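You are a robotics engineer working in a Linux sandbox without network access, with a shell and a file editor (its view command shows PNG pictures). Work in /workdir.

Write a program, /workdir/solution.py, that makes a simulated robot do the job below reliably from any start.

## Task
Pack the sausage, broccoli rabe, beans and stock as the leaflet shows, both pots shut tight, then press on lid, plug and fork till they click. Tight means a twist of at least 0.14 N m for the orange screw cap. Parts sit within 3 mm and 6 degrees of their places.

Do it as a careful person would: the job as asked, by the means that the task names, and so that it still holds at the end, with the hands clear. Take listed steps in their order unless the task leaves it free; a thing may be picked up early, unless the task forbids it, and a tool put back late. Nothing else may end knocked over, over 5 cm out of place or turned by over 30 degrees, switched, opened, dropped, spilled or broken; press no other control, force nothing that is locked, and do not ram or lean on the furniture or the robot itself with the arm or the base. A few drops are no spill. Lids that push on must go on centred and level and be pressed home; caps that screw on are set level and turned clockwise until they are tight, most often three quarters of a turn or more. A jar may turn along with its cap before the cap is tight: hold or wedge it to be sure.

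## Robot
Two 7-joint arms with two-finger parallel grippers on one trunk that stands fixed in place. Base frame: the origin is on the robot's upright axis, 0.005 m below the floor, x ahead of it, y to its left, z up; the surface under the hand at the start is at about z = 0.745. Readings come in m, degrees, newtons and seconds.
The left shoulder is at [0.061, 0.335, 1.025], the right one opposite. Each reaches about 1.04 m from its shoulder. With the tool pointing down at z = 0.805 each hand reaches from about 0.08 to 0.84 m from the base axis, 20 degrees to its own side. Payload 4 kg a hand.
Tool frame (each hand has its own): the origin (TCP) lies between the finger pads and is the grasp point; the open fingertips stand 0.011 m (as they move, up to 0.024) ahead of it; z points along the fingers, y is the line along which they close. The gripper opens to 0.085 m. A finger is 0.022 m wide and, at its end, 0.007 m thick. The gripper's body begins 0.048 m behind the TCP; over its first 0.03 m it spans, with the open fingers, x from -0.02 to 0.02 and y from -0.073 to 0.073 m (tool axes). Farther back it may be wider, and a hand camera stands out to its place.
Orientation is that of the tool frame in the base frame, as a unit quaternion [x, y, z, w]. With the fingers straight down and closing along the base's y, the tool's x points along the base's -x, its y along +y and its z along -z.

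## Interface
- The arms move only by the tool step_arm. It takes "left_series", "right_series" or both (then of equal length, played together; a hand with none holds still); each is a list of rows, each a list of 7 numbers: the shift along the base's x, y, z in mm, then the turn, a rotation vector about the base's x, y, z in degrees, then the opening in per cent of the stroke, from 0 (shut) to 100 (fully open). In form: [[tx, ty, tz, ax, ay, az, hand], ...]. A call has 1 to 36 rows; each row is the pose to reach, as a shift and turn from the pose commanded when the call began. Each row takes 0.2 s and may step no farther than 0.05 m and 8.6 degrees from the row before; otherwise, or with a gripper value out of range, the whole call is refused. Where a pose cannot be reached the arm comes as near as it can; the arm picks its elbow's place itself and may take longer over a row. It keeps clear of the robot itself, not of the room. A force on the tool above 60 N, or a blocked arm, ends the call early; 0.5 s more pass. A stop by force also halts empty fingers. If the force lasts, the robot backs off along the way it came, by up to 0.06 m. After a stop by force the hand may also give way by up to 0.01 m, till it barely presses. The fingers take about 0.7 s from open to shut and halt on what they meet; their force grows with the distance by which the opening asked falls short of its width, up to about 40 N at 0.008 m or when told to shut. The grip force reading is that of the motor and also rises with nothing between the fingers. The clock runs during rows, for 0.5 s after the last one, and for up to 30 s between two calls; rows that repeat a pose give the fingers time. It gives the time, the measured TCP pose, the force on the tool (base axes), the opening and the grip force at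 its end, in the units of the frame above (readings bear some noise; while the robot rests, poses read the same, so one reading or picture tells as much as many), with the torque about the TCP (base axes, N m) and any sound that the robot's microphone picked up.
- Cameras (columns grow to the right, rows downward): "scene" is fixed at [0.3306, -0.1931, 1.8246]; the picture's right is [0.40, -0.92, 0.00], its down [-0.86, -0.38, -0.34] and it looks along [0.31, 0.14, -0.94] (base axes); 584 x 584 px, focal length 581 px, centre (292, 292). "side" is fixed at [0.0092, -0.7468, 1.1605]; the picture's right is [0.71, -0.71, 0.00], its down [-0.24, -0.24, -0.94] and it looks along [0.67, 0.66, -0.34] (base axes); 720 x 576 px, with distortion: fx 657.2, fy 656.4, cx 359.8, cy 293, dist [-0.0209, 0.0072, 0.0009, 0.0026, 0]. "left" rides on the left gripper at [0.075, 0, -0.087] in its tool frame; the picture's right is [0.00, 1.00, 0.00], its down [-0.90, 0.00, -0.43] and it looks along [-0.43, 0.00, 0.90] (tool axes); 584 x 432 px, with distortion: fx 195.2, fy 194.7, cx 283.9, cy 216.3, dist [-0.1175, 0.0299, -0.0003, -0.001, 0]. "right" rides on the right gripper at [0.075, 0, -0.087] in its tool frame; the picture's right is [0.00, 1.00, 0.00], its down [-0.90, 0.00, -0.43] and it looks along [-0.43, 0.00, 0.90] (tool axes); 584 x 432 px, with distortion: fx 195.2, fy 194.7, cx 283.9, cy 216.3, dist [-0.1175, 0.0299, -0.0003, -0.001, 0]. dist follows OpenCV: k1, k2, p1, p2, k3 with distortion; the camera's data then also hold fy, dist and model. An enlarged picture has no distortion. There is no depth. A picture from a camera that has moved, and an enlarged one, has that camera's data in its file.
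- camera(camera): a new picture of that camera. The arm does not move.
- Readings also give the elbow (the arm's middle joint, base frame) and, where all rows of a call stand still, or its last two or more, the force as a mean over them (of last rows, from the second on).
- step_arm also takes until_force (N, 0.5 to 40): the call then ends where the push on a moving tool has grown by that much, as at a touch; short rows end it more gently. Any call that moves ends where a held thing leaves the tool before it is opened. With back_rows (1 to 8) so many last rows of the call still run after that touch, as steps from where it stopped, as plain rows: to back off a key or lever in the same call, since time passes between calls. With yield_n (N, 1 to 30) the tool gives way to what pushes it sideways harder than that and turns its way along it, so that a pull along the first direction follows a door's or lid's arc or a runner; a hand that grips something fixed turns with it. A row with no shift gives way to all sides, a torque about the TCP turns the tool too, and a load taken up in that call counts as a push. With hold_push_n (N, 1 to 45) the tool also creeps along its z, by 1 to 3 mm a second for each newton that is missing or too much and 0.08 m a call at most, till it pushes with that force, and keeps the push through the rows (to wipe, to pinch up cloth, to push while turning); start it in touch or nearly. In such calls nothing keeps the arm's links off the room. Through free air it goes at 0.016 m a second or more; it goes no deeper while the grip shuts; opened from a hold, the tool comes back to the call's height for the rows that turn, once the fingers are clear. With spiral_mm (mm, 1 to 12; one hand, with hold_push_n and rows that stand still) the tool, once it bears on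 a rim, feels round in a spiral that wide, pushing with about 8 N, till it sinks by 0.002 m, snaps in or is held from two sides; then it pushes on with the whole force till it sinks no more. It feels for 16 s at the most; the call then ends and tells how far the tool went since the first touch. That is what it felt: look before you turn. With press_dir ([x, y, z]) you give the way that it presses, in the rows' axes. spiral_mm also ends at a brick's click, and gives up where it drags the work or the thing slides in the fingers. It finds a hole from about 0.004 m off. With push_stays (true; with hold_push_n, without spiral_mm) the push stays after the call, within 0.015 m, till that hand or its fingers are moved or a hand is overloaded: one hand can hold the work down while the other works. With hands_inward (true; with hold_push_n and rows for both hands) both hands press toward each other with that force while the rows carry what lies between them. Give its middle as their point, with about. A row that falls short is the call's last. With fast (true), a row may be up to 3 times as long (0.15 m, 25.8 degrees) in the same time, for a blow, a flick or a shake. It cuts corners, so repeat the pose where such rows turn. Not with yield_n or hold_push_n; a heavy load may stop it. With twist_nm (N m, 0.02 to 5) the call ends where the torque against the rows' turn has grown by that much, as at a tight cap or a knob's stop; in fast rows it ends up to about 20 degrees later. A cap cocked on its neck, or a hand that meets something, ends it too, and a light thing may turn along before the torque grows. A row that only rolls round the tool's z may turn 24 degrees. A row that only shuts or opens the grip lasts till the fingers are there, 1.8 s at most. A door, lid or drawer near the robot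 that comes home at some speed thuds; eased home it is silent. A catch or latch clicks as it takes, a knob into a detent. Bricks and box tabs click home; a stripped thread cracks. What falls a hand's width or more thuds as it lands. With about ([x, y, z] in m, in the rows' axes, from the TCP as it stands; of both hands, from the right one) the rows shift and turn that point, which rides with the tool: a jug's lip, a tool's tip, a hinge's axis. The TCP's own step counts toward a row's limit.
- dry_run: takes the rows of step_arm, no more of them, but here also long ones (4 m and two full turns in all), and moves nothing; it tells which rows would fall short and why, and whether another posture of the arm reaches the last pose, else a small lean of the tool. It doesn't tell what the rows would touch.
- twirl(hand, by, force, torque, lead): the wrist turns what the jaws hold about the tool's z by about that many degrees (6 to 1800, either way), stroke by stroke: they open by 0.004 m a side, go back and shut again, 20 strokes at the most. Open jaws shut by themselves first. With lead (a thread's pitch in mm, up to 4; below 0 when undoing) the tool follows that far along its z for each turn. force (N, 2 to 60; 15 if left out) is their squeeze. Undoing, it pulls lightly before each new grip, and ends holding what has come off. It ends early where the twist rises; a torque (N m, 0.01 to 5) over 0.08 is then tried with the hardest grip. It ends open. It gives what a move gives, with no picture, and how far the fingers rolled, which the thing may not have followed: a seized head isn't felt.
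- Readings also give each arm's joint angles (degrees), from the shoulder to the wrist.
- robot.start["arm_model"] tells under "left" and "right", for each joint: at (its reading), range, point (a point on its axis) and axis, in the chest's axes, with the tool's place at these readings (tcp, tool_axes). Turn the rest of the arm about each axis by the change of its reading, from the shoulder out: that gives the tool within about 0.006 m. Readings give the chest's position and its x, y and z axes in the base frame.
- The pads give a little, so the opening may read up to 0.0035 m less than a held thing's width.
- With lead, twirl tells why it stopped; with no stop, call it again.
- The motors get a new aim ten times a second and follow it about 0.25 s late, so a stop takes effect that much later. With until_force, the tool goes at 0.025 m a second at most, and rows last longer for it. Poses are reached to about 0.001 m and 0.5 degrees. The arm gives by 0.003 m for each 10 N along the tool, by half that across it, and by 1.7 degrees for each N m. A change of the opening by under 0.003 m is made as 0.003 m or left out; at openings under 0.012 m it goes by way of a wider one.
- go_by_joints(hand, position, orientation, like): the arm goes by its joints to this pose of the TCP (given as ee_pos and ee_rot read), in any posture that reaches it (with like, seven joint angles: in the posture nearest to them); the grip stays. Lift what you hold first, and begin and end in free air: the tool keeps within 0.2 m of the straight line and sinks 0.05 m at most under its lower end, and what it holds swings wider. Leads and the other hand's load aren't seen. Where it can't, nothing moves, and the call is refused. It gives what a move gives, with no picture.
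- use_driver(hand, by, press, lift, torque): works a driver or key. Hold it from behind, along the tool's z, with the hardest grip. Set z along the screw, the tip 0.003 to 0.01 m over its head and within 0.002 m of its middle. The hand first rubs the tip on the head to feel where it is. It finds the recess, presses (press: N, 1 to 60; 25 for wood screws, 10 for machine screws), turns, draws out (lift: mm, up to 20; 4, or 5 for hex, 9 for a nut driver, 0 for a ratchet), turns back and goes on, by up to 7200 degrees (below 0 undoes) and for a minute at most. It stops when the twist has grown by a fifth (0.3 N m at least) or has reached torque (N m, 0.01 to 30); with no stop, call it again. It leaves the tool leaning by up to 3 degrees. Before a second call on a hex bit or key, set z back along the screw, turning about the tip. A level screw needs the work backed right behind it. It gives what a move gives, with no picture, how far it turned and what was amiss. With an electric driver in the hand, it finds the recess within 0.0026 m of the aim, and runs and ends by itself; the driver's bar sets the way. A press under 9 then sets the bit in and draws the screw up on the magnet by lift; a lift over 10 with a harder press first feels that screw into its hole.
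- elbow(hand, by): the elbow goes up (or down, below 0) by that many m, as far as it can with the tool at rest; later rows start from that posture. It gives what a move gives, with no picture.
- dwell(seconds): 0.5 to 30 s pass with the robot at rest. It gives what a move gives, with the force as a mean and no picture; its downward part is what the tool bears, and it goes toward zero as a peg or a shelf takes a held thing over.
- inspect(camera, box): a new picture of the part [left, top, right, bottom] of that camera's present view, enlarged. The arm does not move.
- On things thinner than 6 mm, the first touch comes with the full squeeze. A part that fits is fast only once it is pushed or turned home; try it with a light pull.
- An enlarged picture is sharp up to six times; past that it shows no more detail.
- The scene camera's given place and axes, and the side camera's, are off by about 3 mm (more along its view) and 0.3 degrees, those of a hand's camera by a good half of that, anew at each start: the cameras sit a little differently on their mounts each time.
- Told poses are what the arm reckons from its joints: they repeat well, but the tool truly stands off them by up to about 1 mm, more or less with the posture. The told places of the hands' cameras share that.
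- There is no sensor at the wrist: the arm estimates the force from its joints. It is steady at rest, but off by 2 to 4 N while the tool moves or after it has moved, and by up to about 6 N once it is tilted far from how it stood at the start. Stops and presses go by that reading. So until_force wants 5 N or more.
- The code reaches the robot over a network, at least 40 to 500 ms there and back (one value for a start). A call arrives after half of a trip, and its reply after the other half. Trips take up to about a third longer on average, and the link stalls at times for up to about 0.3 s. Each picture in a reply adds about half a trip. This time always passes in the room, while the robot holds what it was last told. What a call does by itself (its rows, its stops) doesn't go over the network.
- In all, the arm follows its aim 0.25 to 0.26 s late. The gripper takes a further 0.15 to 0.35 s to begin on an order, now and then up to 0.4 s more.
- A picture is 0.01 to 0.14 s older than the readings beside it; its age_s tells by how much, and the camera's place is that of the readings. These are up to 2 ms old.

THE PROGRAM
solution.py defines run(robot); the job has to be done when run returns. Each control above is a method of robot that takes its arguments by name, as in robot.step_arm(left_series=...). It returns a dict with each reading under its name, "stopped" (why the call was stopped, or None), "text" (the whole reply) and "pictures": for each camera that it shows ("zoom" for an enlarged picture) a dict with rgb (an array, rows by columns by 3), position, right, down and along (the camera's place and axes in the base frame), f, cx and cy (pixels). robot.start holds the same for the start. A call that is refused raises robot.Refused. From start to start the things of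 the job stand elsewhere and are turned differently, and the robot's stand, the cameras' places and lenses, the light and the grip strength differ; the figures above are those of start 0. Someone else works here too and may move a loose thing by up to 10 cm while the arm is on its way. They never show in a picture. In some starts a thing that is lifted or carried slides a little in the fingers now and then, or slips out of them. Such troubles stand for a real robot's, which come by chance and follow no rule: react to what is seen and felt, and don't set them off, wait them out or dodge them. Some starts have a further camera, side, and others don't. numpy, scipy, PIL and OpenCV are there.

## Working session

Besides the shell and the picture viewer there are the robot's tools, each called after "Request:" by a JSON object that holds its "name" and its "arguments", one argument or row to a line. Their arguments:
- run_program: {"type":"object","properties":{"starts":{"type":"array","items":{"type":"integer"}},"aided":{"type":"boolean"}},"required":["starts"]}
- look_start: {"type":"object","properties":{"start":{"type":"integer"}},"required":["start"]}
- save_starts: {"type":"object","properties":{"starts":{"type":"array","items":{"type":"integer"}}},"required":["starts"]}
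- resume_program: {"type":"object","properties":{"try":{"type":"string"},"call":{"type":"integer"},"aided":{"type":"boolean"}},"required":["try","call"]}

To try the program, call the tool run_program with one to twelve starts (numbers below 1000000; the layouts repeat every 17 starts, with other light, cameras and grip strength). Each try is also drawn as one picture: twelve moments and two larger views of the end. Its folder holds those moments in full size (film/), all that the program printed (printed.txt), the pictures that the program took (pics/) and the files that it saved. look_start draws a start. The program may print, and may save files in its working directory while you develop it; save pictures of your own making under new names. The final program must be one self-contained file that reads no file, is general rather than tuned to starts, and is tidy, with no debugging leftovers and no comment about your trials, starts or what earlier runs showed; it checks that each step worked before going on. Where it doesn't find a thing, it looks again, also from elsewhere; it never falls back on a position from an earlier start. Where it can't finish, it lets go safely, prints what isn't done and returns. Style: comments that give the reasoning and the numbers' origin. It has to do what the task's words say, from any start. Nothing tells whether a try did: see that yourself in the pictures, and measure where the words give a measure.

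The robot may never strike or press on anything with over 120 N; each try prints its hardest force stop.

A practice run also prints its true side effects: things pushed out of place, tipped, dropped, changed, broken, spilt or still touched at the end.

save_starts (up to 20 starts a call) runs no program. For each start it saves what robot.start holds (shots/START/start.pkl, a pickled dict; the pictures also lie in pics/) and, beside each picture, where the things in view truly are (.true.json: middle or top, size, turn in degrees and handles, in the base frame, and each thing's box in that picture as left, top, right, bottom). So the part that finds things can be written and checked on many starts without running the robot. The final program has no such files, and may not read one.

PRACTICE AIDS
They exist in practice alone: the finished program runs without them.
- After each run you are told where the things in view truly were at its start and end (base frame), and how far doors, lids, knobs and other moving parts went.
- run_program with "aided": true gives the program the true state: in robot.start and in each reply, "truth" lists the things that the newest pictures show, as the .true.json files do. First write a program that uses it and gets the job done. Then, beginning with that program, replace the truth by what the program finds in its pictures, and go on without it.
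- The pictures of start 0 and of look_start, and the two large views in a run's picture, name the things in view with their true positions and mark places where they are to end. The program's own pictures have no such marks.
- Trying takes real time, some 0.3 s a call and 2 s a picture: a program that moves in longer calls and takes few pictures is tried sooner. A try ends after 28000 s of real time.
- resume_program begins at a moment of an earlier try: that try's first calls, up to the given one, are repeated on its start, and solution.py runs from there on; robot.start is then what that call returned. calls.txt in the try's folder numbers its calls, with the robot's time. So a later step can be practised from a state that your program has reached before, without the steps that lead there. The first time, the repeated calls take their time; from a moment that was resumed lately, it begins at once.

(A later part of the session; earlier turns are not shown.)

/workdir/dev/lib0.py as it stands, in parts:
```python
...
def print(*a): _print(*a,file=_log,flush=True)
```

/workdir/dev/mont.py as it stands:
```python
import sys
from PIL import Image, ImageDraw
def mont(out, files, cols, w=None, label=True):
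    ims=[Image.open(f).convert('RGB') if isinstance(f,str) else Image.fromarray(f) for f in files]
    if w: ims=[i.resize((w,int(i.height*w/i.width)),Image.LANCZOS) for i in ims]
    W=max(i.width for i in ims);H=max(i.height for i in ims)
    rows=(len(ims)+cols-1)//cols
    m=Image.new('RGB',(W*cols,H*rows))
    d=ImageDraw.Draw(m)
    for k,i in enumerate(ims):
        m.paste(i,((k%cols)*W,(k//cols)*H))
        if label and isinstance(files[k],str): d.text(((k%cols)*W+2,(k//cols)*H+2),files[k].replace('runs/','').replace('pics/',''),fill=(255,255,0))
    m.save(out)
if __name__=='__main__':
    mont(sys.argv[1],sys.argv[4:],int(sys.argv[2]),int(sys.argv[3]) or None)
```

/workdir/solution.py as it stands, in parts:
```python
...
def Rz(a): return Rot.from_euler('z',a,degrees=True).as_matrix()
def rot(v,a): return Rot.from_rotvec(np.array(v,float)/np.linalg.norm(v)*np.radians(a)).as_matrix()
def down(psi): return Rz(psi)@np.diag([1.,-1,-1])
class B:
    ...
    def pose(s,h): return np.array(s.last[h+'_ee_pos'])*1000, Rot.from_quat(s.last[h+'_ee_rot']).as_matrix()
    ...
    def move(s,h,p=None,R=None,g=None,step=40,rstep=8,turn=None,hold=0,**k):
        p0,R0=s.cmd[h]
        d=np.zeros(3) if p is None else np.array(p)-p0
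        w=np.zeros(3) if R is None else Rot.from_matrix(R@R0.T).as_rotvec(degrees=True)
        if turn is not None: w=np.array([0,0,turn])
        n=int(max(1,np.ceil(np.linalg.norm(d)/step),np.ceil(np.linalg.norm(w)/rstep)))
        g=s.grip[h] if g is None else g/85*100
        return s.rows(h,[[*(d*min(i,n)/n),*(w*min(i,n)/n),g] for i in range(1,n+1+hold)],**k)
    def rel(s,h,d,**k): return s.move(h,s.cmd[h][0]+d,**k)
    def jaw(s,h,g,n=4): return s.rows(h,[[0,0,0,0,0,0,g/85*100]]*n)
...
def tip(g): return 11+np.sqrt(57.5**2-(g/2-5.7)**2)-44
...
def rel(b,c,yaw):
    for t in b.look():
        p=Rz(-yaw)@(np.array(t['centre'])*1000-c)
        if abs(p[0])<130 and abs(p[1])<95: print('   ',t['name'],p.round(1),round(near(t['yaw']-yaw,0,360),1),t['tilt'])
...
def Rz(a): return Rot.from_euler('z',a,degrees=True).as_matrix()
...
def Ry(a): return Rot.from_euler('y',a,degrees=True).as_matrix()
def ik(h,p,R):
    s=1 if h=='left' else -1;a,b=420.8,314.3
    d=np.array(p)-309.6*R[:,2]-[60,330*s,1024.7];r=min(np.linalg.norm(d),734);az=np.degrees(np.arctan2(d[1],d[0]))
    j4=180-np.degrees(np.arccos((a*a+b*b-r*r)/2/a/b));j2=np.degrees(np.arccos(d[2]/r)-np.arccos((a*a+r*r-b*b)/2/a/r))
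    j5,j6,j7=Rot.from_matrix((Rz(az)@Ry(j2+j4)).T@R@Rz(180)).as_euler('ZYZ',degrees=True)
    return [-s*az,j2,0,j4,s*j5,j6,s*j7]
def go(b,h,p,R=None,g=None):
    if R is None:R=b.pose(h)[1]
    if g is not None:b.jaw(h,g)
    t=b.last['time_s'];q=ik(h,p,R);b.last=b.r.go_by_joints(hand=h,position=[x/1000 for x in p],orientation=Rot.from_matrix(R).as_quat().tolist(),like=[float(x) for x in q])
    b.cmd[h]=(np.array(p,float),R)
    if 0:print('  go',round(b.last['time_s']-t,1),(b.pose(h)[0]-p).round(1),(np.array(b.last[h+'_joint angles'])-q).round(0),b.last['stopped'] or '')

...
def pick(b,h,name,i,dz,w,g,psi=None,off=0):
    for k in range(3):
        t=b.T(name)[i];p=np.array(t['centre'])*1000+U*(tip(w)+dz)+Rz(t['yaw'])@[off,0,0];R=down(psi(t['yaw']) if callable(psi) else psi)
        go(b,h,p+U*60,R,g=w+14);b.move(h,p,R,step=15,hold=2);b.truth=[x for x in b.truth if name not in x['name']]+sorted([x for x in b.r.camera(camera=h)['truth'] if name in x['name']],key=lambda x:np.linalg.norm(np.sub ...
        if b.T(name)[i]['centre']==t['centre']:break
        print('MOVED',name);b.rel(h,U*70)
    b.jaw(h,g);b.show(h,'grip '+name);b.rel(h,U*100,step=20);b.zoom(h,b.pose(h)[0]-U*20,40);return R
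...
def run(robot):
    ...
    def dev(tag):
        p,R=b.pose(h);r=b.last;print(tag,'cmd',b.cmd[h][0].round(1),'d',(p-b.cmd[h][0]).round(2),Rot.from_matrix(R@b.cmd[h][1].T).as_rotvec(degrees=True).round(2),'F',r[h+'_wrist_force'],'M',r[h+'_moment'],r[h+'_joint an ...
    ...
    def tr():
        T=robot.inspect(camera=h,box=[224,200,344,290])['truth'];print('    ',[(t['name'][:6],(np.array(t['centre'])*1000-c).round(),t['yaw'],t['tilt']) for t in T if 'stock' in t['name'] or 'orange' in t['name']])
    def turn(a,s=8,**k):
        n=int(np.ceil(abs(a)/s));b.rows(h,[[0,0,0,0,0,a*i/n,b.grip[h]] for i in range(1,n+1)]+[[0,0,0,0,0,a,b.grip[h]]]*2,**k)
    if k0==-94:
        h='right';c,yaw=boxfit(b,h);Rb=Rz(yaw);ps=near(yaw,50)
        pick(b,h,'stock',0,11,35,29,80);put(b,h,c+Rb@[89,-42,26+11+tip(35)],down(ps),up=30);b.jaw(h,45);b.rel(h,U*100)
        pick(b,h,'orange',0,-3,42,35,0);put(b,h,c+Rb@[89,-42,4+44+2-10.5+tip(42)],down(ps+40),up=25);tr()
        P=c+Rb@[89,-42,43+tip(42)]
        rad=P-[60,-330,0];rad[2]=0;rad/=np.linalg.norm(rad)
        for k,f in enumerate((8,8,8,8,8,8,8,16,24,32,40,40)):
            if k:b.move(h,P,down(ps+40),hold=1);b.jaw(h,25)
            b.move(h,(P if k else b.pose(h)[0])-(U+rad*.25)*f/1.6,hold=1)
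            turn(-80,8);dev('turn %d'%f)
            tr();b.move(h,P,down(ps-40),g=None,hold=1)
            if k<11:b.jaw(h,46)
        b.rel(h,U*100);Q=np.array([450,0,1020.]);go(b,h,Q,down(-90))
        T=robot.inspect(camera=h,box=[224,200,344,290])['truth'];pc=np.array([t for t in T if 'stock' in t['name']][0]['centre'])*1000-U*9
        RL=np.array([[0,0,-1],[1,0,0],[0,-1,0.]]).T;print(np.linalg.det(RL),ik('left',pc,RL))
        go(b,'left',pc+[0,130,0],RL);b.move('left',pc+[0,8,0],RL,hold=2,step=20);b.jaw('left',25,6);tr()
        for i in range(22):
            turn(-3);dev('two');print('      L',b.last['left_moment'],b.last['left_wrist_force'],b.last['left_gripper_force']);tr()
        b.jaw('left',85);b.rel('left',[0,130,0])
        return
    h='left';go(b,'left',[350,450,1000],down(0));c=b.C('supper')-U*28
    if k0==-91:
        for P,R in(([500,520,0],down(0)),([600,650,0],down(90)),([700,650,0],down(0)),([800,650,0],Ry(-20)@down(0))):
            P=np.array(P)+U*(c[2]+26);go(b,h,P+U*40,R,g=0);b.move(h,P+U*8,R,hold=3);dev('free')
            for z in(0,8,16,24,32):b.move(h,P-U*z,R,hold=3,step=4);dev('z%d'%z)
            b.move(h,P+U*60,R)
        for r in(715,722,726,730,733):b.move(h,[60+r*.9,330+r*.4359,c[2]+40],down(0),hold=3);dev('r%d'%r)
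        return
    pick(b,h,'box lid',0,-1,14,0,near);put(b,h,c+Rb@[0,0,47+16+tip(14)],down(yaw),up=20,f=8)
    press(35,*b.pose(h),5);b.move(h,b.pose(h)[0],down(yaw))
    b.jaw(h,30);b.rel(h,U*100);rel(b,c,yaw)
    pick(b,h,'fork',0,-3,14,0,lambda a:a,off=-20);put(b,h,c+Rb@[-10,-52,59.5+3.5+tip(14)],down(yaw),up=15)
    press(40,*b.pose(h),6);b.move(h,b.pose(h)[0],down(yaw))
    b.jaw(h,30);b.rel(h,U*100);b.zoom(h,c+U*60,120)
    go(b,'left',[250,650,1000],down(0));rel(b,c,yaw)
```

```bash
cd /workdir && python3 - <<'E'
import re
o=''
for l in open('runs/013_start3/log.txt'):
    if l.startswith(('turn','two')):
        F=re.search(r'F (\[.*?\]) M (\[.*?\])',l);d=re.search(r'd \[.*?\] \[(.*?)\]',l).group(1).split()[-1];o=l.split('cmd')[0]+' F'+F.group(1)+' Mz %s rz %s '%(eval(F.group(2))[2],d)+l.strip().split('] ')[-1]
    elif l.strip().startswith('L '): o+=' L%s'%eval(l.strip()[2:].split('] ')[0]+']')[2]
    elif 'chicke\'' in l:
        y=[float(x) for x in re.findall(r'\), (-?[0-9.]+), \d+\)',l)];print(o,y,(y[0]-y[1])%360)
E
grep -E '^(free|z|r7)' runs/013_start1/log.txt | sed -E 's/ +/ /g; s/M \[[^]]*\] //'| cut -c1-170
```

```text
 [164.0, 11.0] 153.0
turn 8  F[0.8, 0.1, 5.7] Mz -0.08 rz 0.41 0.042  [] [159.0, -68.0] 227.0
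turn 8  F[0.7, 1.2, 4.6] Mz -0.07 rz 0.48 0.0417  [] [155.0, -148.0] 303.0
turn 8  F[0.8, 0.7, 7.2] Mz -0.14 rz 0.48 0.0423  [] [153.0, 132.0] 21.0
turn 8  F[-1.3, 0.2, 6.4] Mz -0.09 rz 0.38 0.042  [] [151.0, 53.0] 98.0
turn 8  F[0.8, 1.4, 8.0] Mz -0.04 rz 0.23 0.0417  [] [150.0, -28.0] 178.0
turn 8  F[-0.2, -0.2, 6.4] Mz -0.1 rz 0.27 0.0423  [] [110.0, -108.0] 218.0
turn 8  F[-1.2, 1.1, 6.9] Mz -0.01 rz 0.48 0.042  [] [32.0, 172.0] 220.0
turn 16  F[-1.1, 1.4, 14.8] Mz -0.02 rz 0.48 0.0417  [] [-43.0, 93.0] 224.0
turn 24  F[-1.0, 0.9, 19.9] Mz -0.03 rz 0.64 0.0423  [] [-119.0, 13.0] 228.0
turn 32  F[0.2, -0.4, 15.8] Mz -0.14 rz 0.64 0.0417  [] [169.0, -59.0] 228.0
turn 40  F[-1.1, -0.1, 21.7] Mz 0.15 rz 0.38 0.0417  [] [84.0, -144.0] 228.0
turn 40  F[-2.7, 0.4, 20.9] Mz -0.02 rz 0.64 0.0417  [] [24.0, 153.0] 231.0
turn 40  F[-2.7, 0.4, 20.9] Mz -0.02 rz 0.64 0.0417  [] [-113.0, 17.0] 230.0
two  F[-1.5, 1.4, -1.2] Mz 0.13 rz 0.25 0.0417  [] L-0.48 [-113.0, 14.0] 233.0
two  F[-3.7, -0.6, -0.2] Mz 0.19 rz 0.49 0.0417  [] L-0.47 [-113.0, 11.0] 236.0
two  F[-2.7, -0.6, -1.8] Mz 0.21 rz 0.4 0.0417  [] L-0.46 [-113.0, 8.0] 239.0
two  F[-2.3, -0.3, -1.1] Mz 0.27 rz 0.64 0.0417  [] L-0.38 [-113.0, 5.0] 242.0
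two  F[-1.9, -2.0, -1.2] Mz 0.46 rz 1.19 0.0417  [] L-0.71 [-114.0, 3.0] 243.0
two  F[-3.4, -0.5, 0.3] Mz 0.62 rz 1.17 0.0417  [] L-0.82 [-117.0, 0.0] 243.0
two  F[-2.3, 2.2, -1.1] Mz 0.69 rz 1.3 0.0417  [] L-0.88 [-120.0, -3.0] 243.0
two  F[-2.4, 2.3, -0.8] Mz 0.78 rz 1.83 0.0417  [] L-1.04 [-122.0, -5.0] 243.0
two  F[-2.6, 2.7, -0.5] Mz 0.62 rz 1.42 0.0417  [] L-0.87 [-123.0, -6.0] 243.0
two  F[-2.5, 1.9, -1.0] Mz 0.57 rz 1.08 0.042  [] L-0.78 [-122.0, -6.0] 244.0
two  F[-1.2, 2.9, 1.0] Mz 0.47 rz 1. 0.042  [] L-0.69 [-122.0, -6.0] 244.0
two  F[-4.8, 1.0, -0.5] Mz 0.44 rz 0.77 0.0423  [] L-0.7 [-122.0, -6.0] 244.0
two  F[-4.0, 0.7, -2.0] Mz 0.4 rz 0.59 0.042  [] L-0.65 [-122.0, -5.0] 243.0
two  F[-0.1, 1.7, -4.3] Mz 0.36 rz 0.67 0.042  [] L-0.59 [-122.0, -5.0] 243.0
two  F[-0.7, 0.2, -0.4] Mz 0.22 rz 0.65 0.0417  [] L-0.53 [-122.0, -5.0] 243.0
two  F[-2.1, 1.5, -1.1] Mz 0.17 rz 0.82 0.0412  [] L-0.59 [-122.0, -5.0] 243.0
two  F[-0.8, 1.0, -2.1] Mz 0.58 rz 1.24 0.0412  [] L-0.99 [-123.0, -6.0] 243.0
two  F[0.0, 0.7, -2.6] Mz 0.56 rz 1.09 0.0412  [] L-1.01 [-125.0, -8.0] 243.0
two  F[-1.6, 0.2, -1.8] Mz 0.64 rz 1.3 0.0412  [] L-1.07 [-128.0, -11.0] 243.0
two  F[-2.6, 2.8, -1.6] Mz 0.63 rz 1.32 0.0412  [] L-0.9 [-130.0, -14.0] 244.0
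two  F[-1.5, 1.6, -1.3] Mz 0.58 rz 1.13 0.0412  [] L-1.02 [-134.0, -17.0] 243.0
two  F[-0.2, 0.5, -0.1] Mz 0.91 rz 1.29 0.0412  [] L-1.13 [-136.0, -19.0] 243.0
free cmd [500. 520. 765.] d [-0.6 -0.5 -0.7] [ 0.11 -0.11 -0.11] F [-0.2, 1.5, 0.1] [-22.9, 44.0, 1.0, 99.8, -1.0, 36.1, 24.5] 0.0 []
z0 cmd [500. 520. 757.] d [-0.3 -0.1 0.1] [ 0.11 -0.11 -0.11] F [-0.8, 0.7, 0.1] [-22.9, 44.8, 0.9, 99.9, -1.1, 35.2, 24.5] 0.0 []
z8 cmd [500. 520. 749.] d [ 0. -0.2 5.2] [ 0.11 -0.11 -0.11] F [-4.4, -0.3, 10.2] [-22.8, 45.2, 1.0, 99.8, -1.0, 34.9, 24.5] 0.0 []
z16 cmd [500. 520. 741.] d [ 0. -0.2 13.1] [ 0.23 -0.11 -0.11] F [-8.8, -1.9, 25.7] [-22.8, 45.3, 1.0, 99.8, -1.0, 34.9, 24.4] 0.0 []
z24 cmd [500. 520. 733.] d [ 0. -0.2 21.1] [ 0.23 -0.11 -0.11] F [-13.1, -3.5, 41.0] [-22.8, 45.3, 1.0, 99.7, -1.0, 34.9, 24.4] 0.0 []
z32 cmd [500. 520. 725.] d [ 0. -0.2 29.1] [ 0.23 -0.11 -0.11] F [-17.4, -5.3, 56.4] [-22.8, 45.4, 1.0, 99.7, -1.0, 34.8, 24.4] 0.0 []
free cmd [600. 650. 765.] d [-0.1 0.2 -0.6] [-0.08 0.08 -0.08] F [0.8, 1.3, -0.2] [-30.0, 59.2, 1.8, 62.7, -1.9, 58.2, -58.0] 0.0 []
z0 cmd [600. 650. 757.] d [ 0. 0.1 -0.3] [-0.08 0.08 -0.08] F [1.0, 2.0, 0.5] [-30.0, 59.8, 1.8, 62.9, -1.9, 57.4, -58.0] 0.0 []
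z8 cmd [600. 650. 749.] d [0.2 0.2 5.1] [ 0. 0. -0.16] F [-2.3, -0.1, 7.5] [-30.0, 60.1, 1.9, 62.9, -2.0, 57.1, -58.0] 0.0 []
z16 cmd [600. 650. 741.] d [ 0.2 0.1 13.1] [ 0. 0. -0.16] F [-6.8, -2.5, 19.2] [-29.9, 60.1, 1.9, 62.9, -2.0, 57.1, -57.9] 0.0 []
z24 cmd [600. 650. 733.] d [ 0.2 0.1 21. ] [ 0. 0. -0.16] F [-11.4, -5.1, 31.0] [-29.9, 60.2, 2.0, 62.8, -2.1, 57.1, -57.9] 0.0 []
z32 cmd [600. 650. 725.] d [ 0.2 0.1 29. ] [-0. -0.16 -0.16] F [-16.1, -7.6, 42.8] [-29.9, 60.3, 2.0, 62.8, -2.1, 57.0, -57.9] 0.0 []
free cmd [700. 650. 765.] d [0.7 1.3 4.4] [ 0.23 -0.11 -0.11] F [-3.2, 3.1, 5.9] [-27.1, 75.0, -2.1, 25.1, 2.2, 79.7, 26.3] 0.0 []
z0 cmd [700. 650. 757.] d [ 2. 1.6 12.2] [ 0.23 -0.46 -0.11] F [-4.4, 2.1, 13.8] [-27.1, 75.0, -2.1, 25.3, 2.1, 79.2, 26.3] 0.0 []
z8 cmd [700. 650. 749.] d [ 2.2 8.6 18.8] [ 0.69 -0.92 0.11] F [-3.2, 7.9, 18.4] [-27.5, 75.2, -2.0, 25.1, 2.2, 78.6, 26.4] 0.0 []
z16 cmd [700. 650. 741.] d [ 2.8 6.8 18.5] [ 0.11 -0.92 0.11] F [1.5, 6.4, 18.8] [-27.6, 76.0, -2.2, 24.9, 1.9, 78.3, 26.6] 0.0 []
z24 cmd [700. 650. 733.] d [ 5.6 5.7 25.9] [-0.23 -1.26 0. ] F [1.3, 5.1, 25.9] [-27.7, 76.4, -2.5, 23.9, 1.7, 78.6, 26.8] 0.0 []
z32 cmd [700. 650. 725.] d [ 6.6 9.5 32.6] [-0.23 -1.6 0.11] F [2.9, 9.4, 32.2] [-27.9, 76.9, -2.5, 23.0, 1.6, 78.7, 27.0] 0.0 []
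free cmd [800. 650. 765.] d [ 0. -0.3 0.3] [-0.11 -0.04 -0.02] F [-1.4, -0.2, 0.1] [-27.0, 74.9, -0.3, 29.5, -10.3, 58.2, 31.1] 0.0 []
z0 cmd [800. 650. 757.] d [-0.3 -0.1 -0.3] [-0.23 0.08 -0.04] F [-0.8, -0.3, 0.0] [-27.0, 75.5, -0.3, 29.7, -10.3, 57.4, 31.3] 0.0 []
z8 cmd [800. 650. 749.] d [0.7 0.2 7.5] [-0.11 -0.04 -0.02] F [-4.1, -2.1, 7.1] [-27.0, 75.7, -0.4, 29.4, -10.4, 57.3, 31.3] 0.0 []
z16 cmd [800. 650. 741.] d [ 0.7 0.2 15.4] [-0.09 -0.15 -0.13] F [-8.2, -4.3, 15.6] [-27.1, 75.7, -0.4, 29.6, -10.4, 57.1, 31.4] 0.0 []
z24 cmd [800. 650. 733.] d [ 1. 0.5 23.3] [ 0.13 -0.39 -0.09] F [-11.7, -4.9, 23.6] [-27.0, 75.7, -0.4, 29.8, -10.4, 56.7, 31.4] 0.0 []
z32 cmd [800. 650. 725.] d [ 2. 0.8 31.3] [ 0.13 -0.62 -0.09] F [-14.9, -6.8, 30.8] [-27.1, 75.8, -0.5, 29.7, -10.4, 56.5, 31.5] 0.0 []
r715 cmd [703.5 641.7 771. ] d [-0.3 0.13 0.2 ] [ 0.11 -0.23 0. ] F [0.8, 0.5, 1.3] [-25.0, 74.2, 4.7, 26.5, -4.6, 79.2, 27.2] 0.0 []
r722 cmd [709.8 644.7 771. ] d [-0.4 0.08 -0.1 ] [ 0.11 -0.11 0. ] F [0.8, 0.2, 0.9] [-25.2, 76.5, 4.8, 21.3, -4.7, 82.2, 27.0] 0.0 []
r726 cmd [713.4 646.5 771. ] d [-0.7 -0.46 0. ] [ 0.11 -0.23 0. ] F [0.1, 1.5, 0.2] [-25.3, 77.9, 4.9, 17.9, -4.8, 84.1, 26.8] 0.0 []
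r730 cmd [717. 648.2 771. ] d [-0.4 -0.21 -0.1 ] [ 0.11 -0.23 0. ] F [-0.4, 0.5, -0.1] [-25.5, 80.1, 5.0, 12.8, -4.9, 86.9, 26.6] 0.0 []
r733 cmd [719.7 649.5 771. ] d [ 0.1 0.39 -0.4 ] [ 0.11 -0.11 0. ] F [-0.8, 1.2, 0.8] [-25.8, 83.5, 5.2, 4.9, -5.2, 91.5, 26.2] 0.0 []
```

```bash
cd /workdir
python3 - <<'E'
s=open('solution.py').read()
a=s.index("        rad=P-[60");b=s.index("    h='left';go(b,'left',[350")
s=s[:a]+'''        b.rel(h,-U*3);turn(-80);tr();b.jaw(h,46);b.rel(h,U*25);b.jaw(h,24)
        az=np.degrees(np.arctan2(P[1]+330,P[0]-60))
        for f,n in((12,2),(12,1),(45,0)):
            P=c+Rb@[89,-42,54+tip(24)];R=down(az+150);go(b,h,P+U*12,R);b.move(h,P-U*5,step=1.5,until_force=5);dev('touch');P[2]=b.pose(h)[0][2]
            b.move(h,*load(h,P,R,f),hold=2,step=5);dev('load')
            for i,a in enumerate([150]*n or [10]*12):
                rows=[];p0,R0=b.cmd[h];m=int(np.ceil(a/8))
                for j in range(1,m+1):
                    p,Rr=load(h,P,Rz(-a*j/m)@R,f);rows.append([*(p-p0),*Rot.from_matrix(Rr@R0.T).as_rotvec(degrees=True),b.grip[h]])
                b.rows(h,rows);R=Rz(-a)@R;dev('turn %d'%f);tr()
            b.move(h,P,R,step=5);b.move(h,P+U*12,R)
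        b.rel(h,U*100);tr()
        return
'''+s[b:]
a=s.index("        for P,R in(([500,520");b=s.index("    pick(b,h,'box lid'")
s=s[:a]+'''        for P,R in(([500,520,0],down(0)),([640,470,0],down(90)),([770,460,0],down(0)),([850,460,0],Ry(-20)@down(0))):
            P=np.array(P)+U*(c[2]+26);go(b,h,P+U*40,R,g=0);b.move(h,P+U*8,R,hold=3);dev('free');b.move(h,P-U*8,step=1.5,until_force=5);P[2]=b.pose(h)[0][2]
            for f in(0,10,20,30,40):b.move(h,*load(h,P,R,f),hold=3,step=4);dev('z%d'%f);print('  off',(b.pose(h)[0]-P).round(1),Rot.from_matrix(b.pose(h)[1]@R.T).as_rotvec(degrees=True).round(2))
            b.move(h,P,R);b.move(h,P+U*60,R)
        return
'''+s[b:]
s+='''
def load(h,P,R,f):
    j=ik(h,P,R);s=1 if h=='left' else -1;A=Rz(-s*j[0]);S=np.array([60,330*s,1024.7]);E=S+A@Ry(j[1])@[0,0,420.8];p=P.copy()
    for c,k in((E,450),(S,450)):
        Q=rot(A[:,1],np.degrees(f*((P-c)@A[:,0])/1000/k));p=c+Q@(p-c);R=Q@R
    return p,R
'''
open('solution.py','w').write(s)
E
cat > tmp/l.py <<'E'
import json,numpy as np
from scipy.optimize import least_squares
from scipy.spatial.transform import Rotation as Rot
for s,z,uv in((0,745,np.array([(257,144),(421,252),(500,124),(300,7)])),(1,731,np.array([(103,164),(121,314),(20,332),(5,137)])*584/400)):
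    P=json.load(open(f'shots/{s}/pics/000_scene.json'));A=np.array([P['right'],P['down'],P['along']]);uv=uv*(P['cx']/292 if s else 1)
    def r(x):
        W,H,l=x[3:];X=np.array([[0,W/2,0],[0,-W/2,0],[H*np.sin(l),-W/2,H*np.cos(l)],[H*np.sin(l),W/2,H*np.cos(l)]])@Rot.from_euler('z',x[2]).as_matrix().T+[x[0],x[1],z]
        q=(X-np.array(P['position'])*1000)@A.T;return (q[:,:2]/q[:,2:]*P['f']+[P['cx'],P['cy']]-uv).ravel()
    o=least_squares(r,[850,0,0,400,300,.4]);print(o.x.round(2),np.degrees(o.x[[2,5]]),o.fun.round(1))
E
python3 tmp/l.py
```

```text
[ 9.2640e+02 -3.1720e+01 -2.4000e-01  4.2310e+02  2.9793e+02  5.3000e-01] [-13.47099279  30.14901108] [ 0.1  0.1 -0.6 -0.5  0.6  0.2 -0.2  0.1]
[ 8.4569e+02  7.6190e+01 -1.0000e-02 -4.1432e+02  3.0559e+02  5.3000e-01] [-0.82129089 30.38089938] [-1.1  0.1  1.1  0.8 -0.6 -0.7  0.5 -0. ]
```

Request:
{"name": "run_program", "arguments": {
  "starts": [3,1],
  "aided": true
}}

```text
start 3: the program ran to its end; ended at 158 s after 83 calls; force stops 0; side effects: none; picture: runs/014_start3/film.png
truly, at the start (base frame, m): supper box middle [0.607, 0.002, 0.773], turned -94.0 degrees; divider middle [0.419, 0.044, 0.773], turned -9.0 degrees; divider middle [0.459, 0.038, 0.773], turned -9.0 degrees; browned sausage middle [0.405, -0.342, 0.758], turned 127.0 degrees; broccoli rabe bundle middle [0.406, -0.199, 0.763], turned 54.0 degrees; browned sausage middle [0.545, -0.193, 0.77], turned 150.0 degrees; broccoli rabe bundle middle [0.707, -0.29, 0.759], turned -146.0 degrees; browned sausage middle [0.627, -0.255, 0.77], turned -90.0 degrees; broccoli rabe bundle middle [0.485, -0.291, 0.771], turned -90.0 degrees; white bean pot middle [0.35, -0.102, 0.763], turned 7.0 degrees; chicken stock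 pot middle [0.458, -0.101, 0.767], turned 158.0 degrees; green pot lid middle [0.361, -0.183, 0.753], turned -110.0 degrees; orange screw cap middle [0.391, -0.382, 0.753], turned -115.0 degrees; box lid middle [0.557, 0.281, 0.762], turned 89.0 degrees; vent plug middle [0.38, 0.38, 0.755], turned 131.0 degrees; travel fork middle [0.387, 0.281, 0.752], turned 80.0 degrees
truly, at the end (base frame, m): supper box middle [0.663, 0.0, 0.773], turned -131.0 degrees; divider middle [0.374, -0.338, 0.773], turned 79.0 degrees; divider middle [0.38, -0.298, 0.773], turned 79.0 degrees; browned sausage middle [0.416, -0.415, 0.758], turned -158.0 degrees; broccoli rabe bundle middle [0.44, -0.373, 0.759], turned 52.0 degrees; browned sausage middle [0.557, -0.201, 0.77], turned 151.0 degrees; broccoli rabe bundle middle [0.707, -0.29, 0.759], turned -146.0 degrees; browned sausage middle [0.627, -0.255, 0.77], turned -90.0 degrees; broccoli rabe bundle middle [0.485, -0.291, 0.771], turned -90.0 degrees; white bean pot middle [0.319, -0.366, 0.763], turned -97.0 degrees; chicken stock pot middle [0.573, -0.04, 0.771], turned 107.0 degrees; green pot lid middle [0.385, -0.384, 0.753], turned 152.0 degrees; orange screw cap middle [0.573, -0.04, 0.791], turned -51.0 degrees; box lid middle [0.643, 0.343, 0.762], turned 119.0 degrees; vent plug middle [0.38, 0.38, 0.755], turned 131.0 degrees; travel fork middle [0.387, 0.281, 0.752], turned 80.0 degrees

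start 1: the program ran to its end; ended at 110 s after 48 calls; force stops 0; side effects: none; picture: runs/014_start1/film.png
truly, at the start (base frame, m): supper box middle [0.746, 0.083, 0.759], turned -91.0 degrees; divider middle [0.537, 0.128, 0.759], turned -2.0 degrees; divider middle [0.577, 0.127, 0.759], turned -2.0 degrees; browned sausage middle [0.654, -0.27, 0.755], turned -96.0 degrees; broccoli rabe bundle middle [0.596, -0.172, 0.749], turned 77.0 degrees; browned sausage middle [0.564, -0.273, 0.743], turned -178.0 degrees; broccoli rabe bundle middle [0.72, -0.081, 0.75], turned -173.0 degrees; browned sausage middle [0.851, -0.291, 0.743], turned -107.0 degrees; broccoli rabe bundle middle [0.716, -0.158, 0.757], turned 133.0 degrees; white bean pot middle [0.502, -0.001, 0.749], turned -179.0 degrees; chicken stock pot middle [0.562, -0.085, 0.753], turned -176.0 degrees; green pot lid middle [0.557, -0.204, 0.738], turned 174.0 degrees; orange screw cap middle [0.5, -0.13, 0.738], turned -91.0 degrees; box lid middle [0.695, 0.334, 0.748], turned -2.0 degrees; vent plug middle [0.47, 0.277, 0.739], turned -117.0 degrees; travel fork middle [0.502, 0.394, 0.737], turned -87.0 degrees
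truly, at the end (base frame, m): supper box middle [0.746, 0.083, 0.759], turned -91.0 degrees; divider middle [0.537, 0.128, 0.759], turned -2.0 degrees; divider middle [0.577, 0.127, 0.759], turned -2.0 degrees; browned sausage middle [0.654, -0.27, 0.755], turned -96.0 degrees; broccoli rabe bundle middle [0.596, -0.172, 0.749], turned 77.0 degrees; browned sausage middle [0.564, -0.273, 0.743], turned -178.0 degrees; broccoli rabe bundle middle [0.72, -0.081, 0.75], turned -173.0 degrees; browned sausage middle [0.851, -0.291, 0.743], turned -107.0 degrees; broccoli rabe bundle middle [0.716, -0.158, 0.757], turned 133.0 degrees; white bean pot middle [0.502, -0.001, 0.749], turned -179.0 degrees; chicken stock pot middle [0.562, -0.085, 0.753], turned -176.0 degrees; green pot lid middle [0.557, -0.204, 0.738], turned 174.0 degrees; orange screw cap middle [0.5, -0.13, 0.738], turned -91.0 degrees; box lid middle [0.695, 0.334, 0.748], turned -2.0 degrees; vent plug middle [0.47, 0.277, 0.739], turned -117.0 degrees; travel fork middle [0.502, 0.394, 0.737], turned -87.0 degrees
```

```bash
cd /workdir && tail -n +11 runs/014_start3/log.txt | sed -E 's/ +/ /g; s/array//g' | cut -c1-230 | head -22; grep -E '^(z|  off)' runs/014_start1/log.txt | sed -E 's/ +/ /g; s/cmd.*F/F/; s/\[-?[0-9.]+(, -?[0-9.]+){6}\].*//' | paste - - 
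```

```text
 [('chicke', ([-47., -85., 26.]), 144.0, 0), ('orange', ([-47., -85., 48.]), -69.0, 0)]
touch cmd [558.9 -83.4 825. ] d [0. 0. 0.] [0. 0. 0.] F [0.5, -0.2, 1.2] M [0.05, 0.13, -0.03] [24.5, 46.0, -3.1, 79.7, 2.9, 54.6, 147.7] 0.0241 stopped in row 11 (right hand): the force on the tool changed by as much as was asked
load cmd [552.9 -86.6 815.1] d [4.07 2.37 9.6 ] [ 0.66 -1.34 0.28] F [3.8, 2.7, 14.4] M [-0.2, 0.26, -0.01] [24.2, 45.6, -3.4, 80.7, 3.1, 53.6, 148.1] 0.0244 []
turn 12 cmd [552.9 -86.6 815.1] d [3.87 2.77 8.3 ] [ 0.27 -0.94 0.07] F [2.8, 3.4, 11.0] M [-0.23, -0.31, -0.06] [45.4, 49.3, 35.4, 81.1, -30.5, 59.5, 22.6] 0.0244 []
 [('chicke', ([-50., -87., 26.]), 142.0, 0), ('orange', ([-50., -87., 47.]), 142.0, 0)]
turn 12 cmd [552.9 -86.6 815.1] d [2.87 0.27 7.1 ] [ 0.55 -0.85 0.43] F [3.9, 1.7, 9.5] M [-0.13, -0.08, 0.0] [58.0, 60.9, 66.7, 82.4, -56.6, 74.1, -110.0] 0.0244 []
 [('chicke', ([-52., -88., 26.]), 140.0, 0), ('orange', ([-52., -88., 46.]), -5.0, 0)]
touch cmd [558.6 -83.8 823.1] d [0. 0. 0.] [0. 0. 0.] F [-0.7, 1.9, -1.8] M [-0.27, -0.02, -0.07] [24.1, 46.0, -3.5, 80.2, 2.9, 53.8, 148.2] 0.0207 stopped in row 11 (right hand): the force on the tool changed by as much as was as
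load cmd [552.9 -86.6 813.2] d [ 0.09 -0.12 -0.21] [-0.11 0.06 -0.41] F [0.1, 1.6, 1.6] M [-0.25, -0.06, -0.01] [24.3, 46.9, -3.3, 80.4, 3.1, 54.1, 147.5] 0.0244 []
turn 12 cmd [552.9 -86.6 813.2] d [0.19 0.38 0.09] [ 0.42 -0.08 -0.27] F [0.0, -0.4, -1.1] M [-0.02, 0.04, -0.2] [44.9, 50.0, 34.9, 81.8, -30.9, 59.0, 22.8] 0.0241 []
 [('chicke', ([-70., -44., 26.]), -152.0, 0), ('orange', ([-70., -44., 46.]), 50.0, 0)]
touch cmd [558.4 -83.8 825.1] d [0. 0. 0.] [0. 0. 0.] F [-0.4, 0.9, 1.8] M [-0.1, 0.13, -0.06] [24.2, 45.9, -3.3, 79.9, 2.8, 54.4, 148.1] 0.0241 stopped in row 11 (right hand): the force on the tool changed by as much as was asked
load cmd [536.3 -94.8 788.9] d [5.39 3.18 9.73] [ 0.55 -1.03 -0.18] F [3.6, 2.3, 14.1] M [-0.21, -0.06, -0.07] [24.1, 48.2, -3.6, 81.1, 3.2, 54.3, 147.5] 0.0333 []
turn 45 cmd [536.3 -94.8 788.9] d [4.59 1.58 9.63] [ 0.6 -1.09 0.62] F [2.5, -1.2, 14.0] M [0.24, 0.02, 0.26] [25.3, 47.9, -1.5, 81.6, 1.3, 54.0, 139.7] 0.0333 []
 [('chicke', ([-99., -67., 26.]), -159.0, 0), ('orange', ([-99., -67., 46.]), 44.0, 0)]
turn 45 cmd [536.3 -94.8 788.9] d [4.39 1.48 9.73] [ 0.7 -1.28 0.98] F [1.5, -0.4, 13.3] M [0.09, -0.06, 0.35] [26.5, 47.7, 0.8, 82.0, -0.7, 53.6, 131.7] 0.0333 []
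 [('chicke', ([-94., -62., 26.]), -168.0, 0), ('orange', ([-94., -62., 46.]), 35.0, 0)]
turn 45 cmd [536.3 -94.8 788.9] d [4.39 1.68 9.83] [ 0.67 -1.32 0.95] F [-0.2, -1.6, 15.3] M [0.19, -0.31, 0.44] [28.8, 47.6, 4.7, 82.1, -4.2, 53.6, 124.3] 0.0333 []
 [('chicke', ([-88., -57., 26.]), -178.0, 0), ('orange', ([-88., -57., 46.]), 25.0, 0)]
turn 45 cmd [536.3 -94.8 788.9] d [ 4.09 1.48 10.03] [ 0.33 -1.47 1.02] F [-0.4, 0.0, 14.4] M [-0.13, -0.2, 0.48] [30.4, 47.6, 7.2, 82.3, -6.1, 53.7, 115.7] 0.0333 []
 [('chicke', ([-82., -55., 26.]), 173.0, 0), ('orange', ([-82., -55., 46.]), 16.0, 0)]
turn 45 cmd [536.3 -94.8 788.9] d [ 3.79 1.88 10.03] [ 0.26 -1.42 0.96] F [-2.2, -1.6, 15.5] M [0.17, -0.61, 0.3] [31.7, 47.7, 9.6, 82.2, -8.1, 54.1, 107.1] 0.0333 []
z0 F [-0.8, 0.9, -0.6] M [-0.23, 0.08, 0.08] 	 off [-0.1 -0.1 0. ] [ 0.11 -0.11 -0.11]
z10 F [2.5, 3.0, 8.4] M [-0.13, -0.05, 0.12] 	 off [-0.2 -0.2 0. ] [ 0. -0.11 -0.11]
z20 F [5.2, 4.4, 16.4] M [-0.07, -0.41, 0.12] 	 off [-0.2 -0.1 0. ] [-0.23 0.11 0. ]
z30 F [10.6, 6.6, 22.9] M [-0.07, -0.34, 0.14] 	 off [-0.3 -0.2 -0.1] [0. 0. 0.]
z40 F [14.9, 7.6, 31.4] M [0.06, -0.51, 0.13] 	 off [-0.4 -0.2 -0.1] [ 0. -0.11 0. ]
z0 F [-0.1, 0.2, 0.3] M [0.01, 0.09, 0.06] 	 off [0.1 0.4 0. ] [0. 0. 0.08]
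z10 F [5.1, 2.1, 10.5] M [0.0, -0.02, 0.09] 	 off [-0.3 0.2 0. ] [-0. -0.16 -0.16]
z20 F [10.0, 4.1, 20.4] M [-0.11, -0.2, 0.03] 	 off [-0.4 0.2 0. ] [ 0.08 -0.08 0. ]
z30 F [14.1, 6.0, 30.0] M [-0.09, -0.41, 0.2] 	 off [-0.4 0.2 0. ] [-0. -0.16 0. ]
z40 F [-2.7, 0.3, 2.4] M [-0.05, 0.08, 0.13] 	 off [-1.1 0. 0.2] [-0. -0.32 0. ]
z0 F [-0.8, 0.7, -0.9] M [-0.1, -0.04, 0.05] 	 off [ 0. -0.4 0. ] [-0.23 -0.23 -0.23]
z10 F [3.1, 1.1, 11.5] M [-0.18, -0.15, 0.17] 	 off [-0.5 -0.3 -0.1] [-0.34 -0.11 -0.23]
z20 F [8.1, 2.3, 23.1] M [-0.11, -0.33, -0.02] 	 off [-0.5 -0.3 -0.1] [-0.23 0. -0.23]
z30 F [-3.2, 0.0, 1.1] M [-0.16, -0.34, 0.11] 	 off [-1.4 -0.3 -0.1] [-0.11 -0.11 -0.23]
z40 F [-1.1, 0.0, 1.2] M [-0.16, -0.37, 0.12] 	 off [-0.1 0.1 -0.2] [ 0.11 -0.11 -0.23]
z0 F [0.5, -1.0, -0.7] M [0.04, 0.02, 0.08] 	 off [-0.3 -0.2 0. ] [-0.13 -0.04 0.09]
z10 F [5.8, 0.0, 13.6] M [0.19, -0.07, 0.01] 	 off [-0.8 -0.4 0. ] [ 0.09 -0.17 0.13]
z20 F [-1.7, 0.0, 1.5] M [0.02, -0.07, 0.16] 	 off [-1.6 -0.4 -0.2] [ 0.15 -0.39 -0.21]
z30 F [-2.1, 0.1, 3.1] M [0.08, -0.03, 0.04] 	 off [-1. -0.2 -0.4] [-0.21 0.19 -0.15]
z40 F [-3.3, -0.6, 2.9] M [0.0, -0.22, 0.09] 	 off [-0.8 0.2 -0.4] [ 0. -0.62 0. ]
```

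View /workdir/runs/014_start3/film.png

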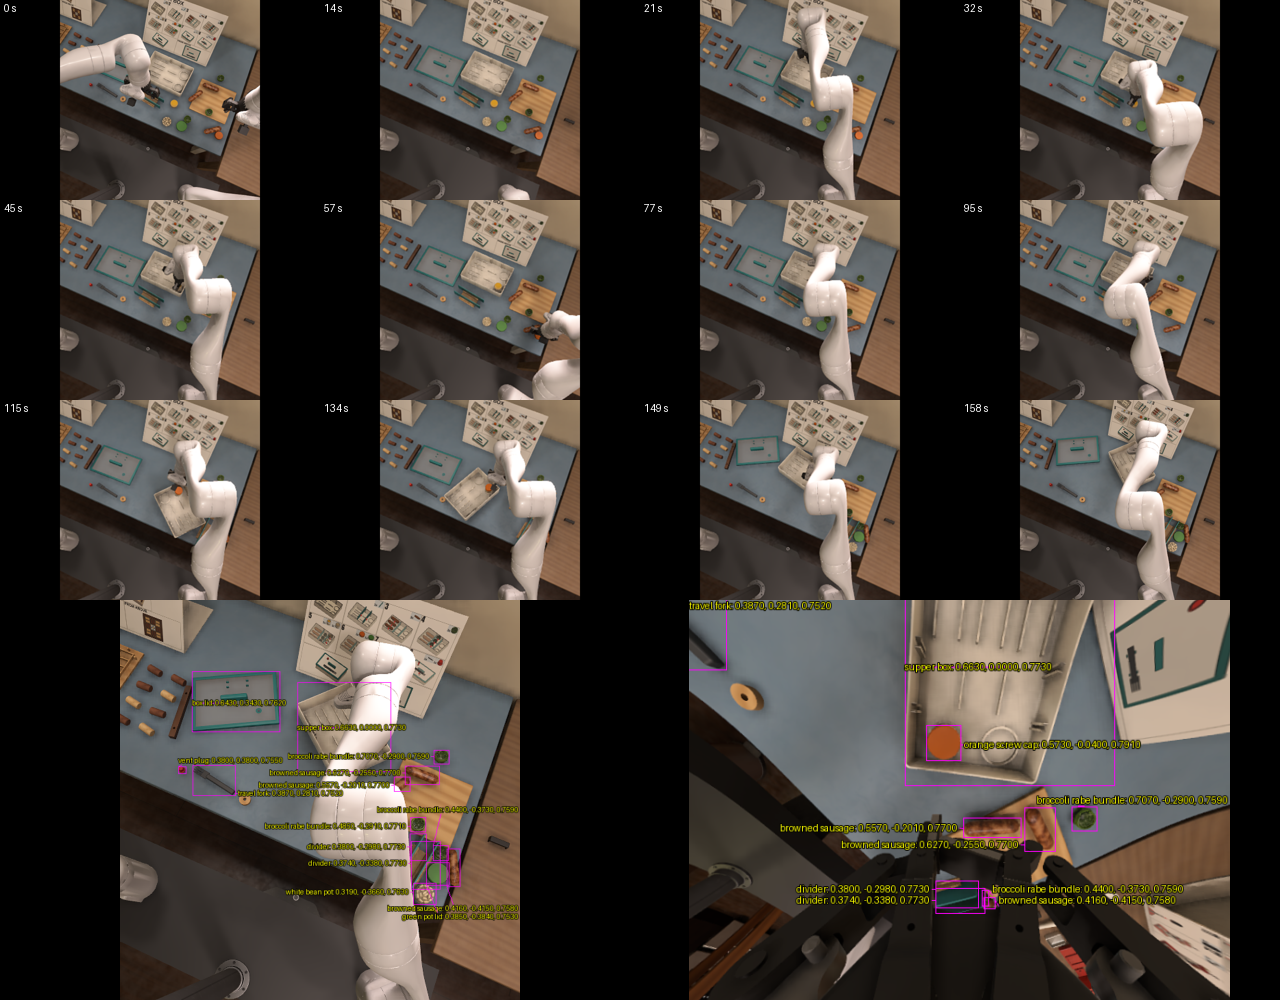

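```bash
cd /workdir && sed -n 38,54p runs/014_start3/calls.txt | cut -c1-150; grep -E '^z' runs/014_start1/log.txt | grep stopped | sed -E 's/cmd.*\] 0.0//' ; ls runs/014_start3/film; python3 dev/mont.py tmp/a.png 2 584 runs/014_start3/film/*07* runs/014_start3/film/*08*
```

```text
38 89.0 s step_arm
39 90.6 s step_arm
40 95.0 s step_arm
41 95.0 s inspect
42 99.5 s step_arm
43 99.5 s inspect
44 100.8 s step_arm
45 101.5 s step_arm
46 115.3 s go_by_joints
47 118.0 s step_arm
48 119.5 s step_arm
49 124.6 s step_arm
50 124.7 s inspect
51 125.9 s step_arm
52 126.7 s step_arm
53 133.8 s go_by_joints
54 136.6 s step_arm
z40  stopped in row 6 (left hand): the arm was blocked (hand on something outside); the commanded pose is now the measured one []
z30  stopped in row 7 (left hand): the arm was blocked (hand on something outside); the commanded pose is now the measured one []
z40  stopped in row 19 (left hand): the arm was blocked (hand on something outside); the commanded pose is now the measured one []
z20  stopped in row 8 (left hand): the arm was blocked (hand on something outside); the commanded pose is now the measured one []
z30  stopped in row 18 (left hand): the arm was blocked (hand on something outside); the commanded pose is now the measured one []
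z40  stopped in row 23 (left hand): the arm was blocked (hand on something outside); the commanded pose is now the measured one []
00_0s.png
01_14s.png
02_21s.png
03_32s.png
04_45s.png
05_57s.png
06_77s.png
07_95s.png
08_115s.png
09_134s.png
10_149s.png
11_158s.png
```

```bash
cd /workdir
python3 - <<'E'
s=open('solution.py').read()
a=s.index("        b.rel(h,-U*3);turn(-80)");b=s.index("    h='left';go(b,'left',[350")
s=s[:a]+'''        b.rel(h,-U*3);turn(-60);tr();b.jaw(h,46);b.rel(h,U*25);b.jaw(h,22)
        for f,n in((12,1),(12,1),(12,1),(45,0),(45,1)):
            P=c+Rb@[89,-42,54+tip(22)];b.move(h,P+U*10,turn=150);R=down(np.degrees(np.arctan2(b.cmd[h][1][1,0],b.cmd[h][1][0,0])));b.move(h,P+U*7,R,hold=2);dev('free');b.move(h,P-U*5,step=1.5,until_force=5);P[2]=b.pose(h)[0][2]
            for i,a in enumerate([150]*n or [12]*6):
                m=int(np.ceil(a/8));g=b.grip[h];t=b.last['time_s']
                b.rows(h,[[0,0,0,0,0,0,g]]*(8 if f>20 else 3)+[[0,0,0,0,0,-a*j/m,g] for j in range(1,m+1)],hold_push_n=f,press_dir=pd(h,P));dev('turn %d %.1fs'%(f,b.last['time_s']-t));tr()
            b.move(h,P+U*10,step=5);dev('up')
            if n==0:turn(-78)
        b.rel(h,U*100);tr()
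        return
'''+s[b:]
a=s.index("            for f in(0,10,20,30,40)");b=s.index("            b.move(h,P,R);b.move(h,P+U*60,R)")
s=s[:a]+'''            for f in(20,45,45):b.rows(h,[[0]*7]*8,hold_push_n=f,press_dir=pd(h,P));dev('z%d'%f);print('  off',(b.pose(h)[0]-P).round(1),Rot.from_matrix(b.pose(h)[1]@R.T).as_rotvec(degrees=True).round(2),[l for l in b.last["text"].split("\\n") if not l.startswith(("left_","right_","chest"))])
            b.rows(h,[[0]*7]*3);dev('z still');print('  off',(b.pose(h)[0]-P).round(1))
            b.rows(h,[[0,0,40,0,0,0,0]]*4);dev('z up40');print('  off',(b.pose(h)[0]-P).round(1));b.cmd[h]=b.pose(h);P=P+U*20
'''+s[b:]
s+='''
def pd(h,P):
    r=P-[60,330 if h=='left' else -330,P[2]];d=-U-.3*r/np.linalg.norm(r);return (d/np.linalg.norm(d)).tolist()
'''
open('solution.py','w').write(s)
E
```

```text
(no output)
```

Request:
{"name": "run_program", "arguments": {
  "starts": [1],
  "aided": true
}}

```text
start 1: the program ran to its end; ended at 102 s after 48 calls; force stops 0; side effects: none; picture: runs/015_start1/film.png
truly, at the start (base frame, m): supper box middle [0.746, 0.083, 0.759], turned -91.0 degrees; divider middle [0.537, 0.128, 0.759], turned -2.0 degrees; divider middle [0.577, 0.127, 0.759], turned -2.0 degrees; browned sausage middle [0.654, -0.27, 0.755], turned -96.0 degrees; broccoli rabe bundle middle [0.596, -0.172, 0.749], turned 77.0 degrees; browned sausage middle [0.564, -0.273, 0.743], turned -178.0 degrees; broccoli rabe bundle middle [0.72, -0.081, 0.75], turned -173.0 degrees; browned sausage middle [0.851, -0.291, 0.743], turned -107.0 degrees; broccoli rabe bundle middle [0.716, -0.158, 0.757], turned 133.0 degrees; white bean pot middle [0.502, -0.001, 0.749], turned -179.0 degrees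; chicken stock pot middle [0.562, -0.085, 0.753], turned -176.0 degrees; green pot lid middle [0.557, -0.204, 0.738], turned 174.0 degrees; orange screw cap middle [0.5, -0.13, 0.738], turned -91.0 degrees; box lid middle [0.695, 0.334, 0.748], turned -2.0 degrees; vent plug middle [0.47, 0.277, 0.739], turned -117.0 degrees; travel fork middle [0.502, 0.394, 0.737], turned -87.0 degrees
truly, at the end (base frame, m): supper box middle [0.746, 0.083, 0.759], turned -91.0 degrees; divider middle [0.537, 0.128, 0.759], turned -2.0 degrees; divider middle [0.577, 0.127, 0.759], turned -2.0 degrees; browned sausage middle [0.654, -0.27, 0.755], turned -96.0 degrees; broccoli rabe bundle middle [0.596, -0.172, 0.749], turned 77.0 degrees; browned sausage middle [0.564, -0.273, 0.743], turned -178.0 degrees; broccoli rabe bundle middle [0.72, -0.081, 0.75], turned -173.0 degrees; browned sausage middle [0.851, -0.291, 0.743], turned -107.0 degrees; broccoli rabe bundle middle [0.716, -0.158, 0.757], turned 133.0 degrees; white bean pot middle [0.502, -0.001, 0.749], turned -179.0 degrees; chicken stock pot middle [0.562, -0.085, 0.753], turned -176.0 degrees; green pot lid middle [0.557, -0.204, 0.738], turned 174.0 degrees; orange screw cap middle [0.5, -0.13, 0.738], turned -91.0 degrees; box lid middle [0.695, 0.334, 0.748], turned -2.0 degrees; vent plug middle [0.47, 0.277, 0.739], turned -117.0 degrees; travel fork middle [0.502, 0.394, 0.737], turned -87.0 degrees
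```

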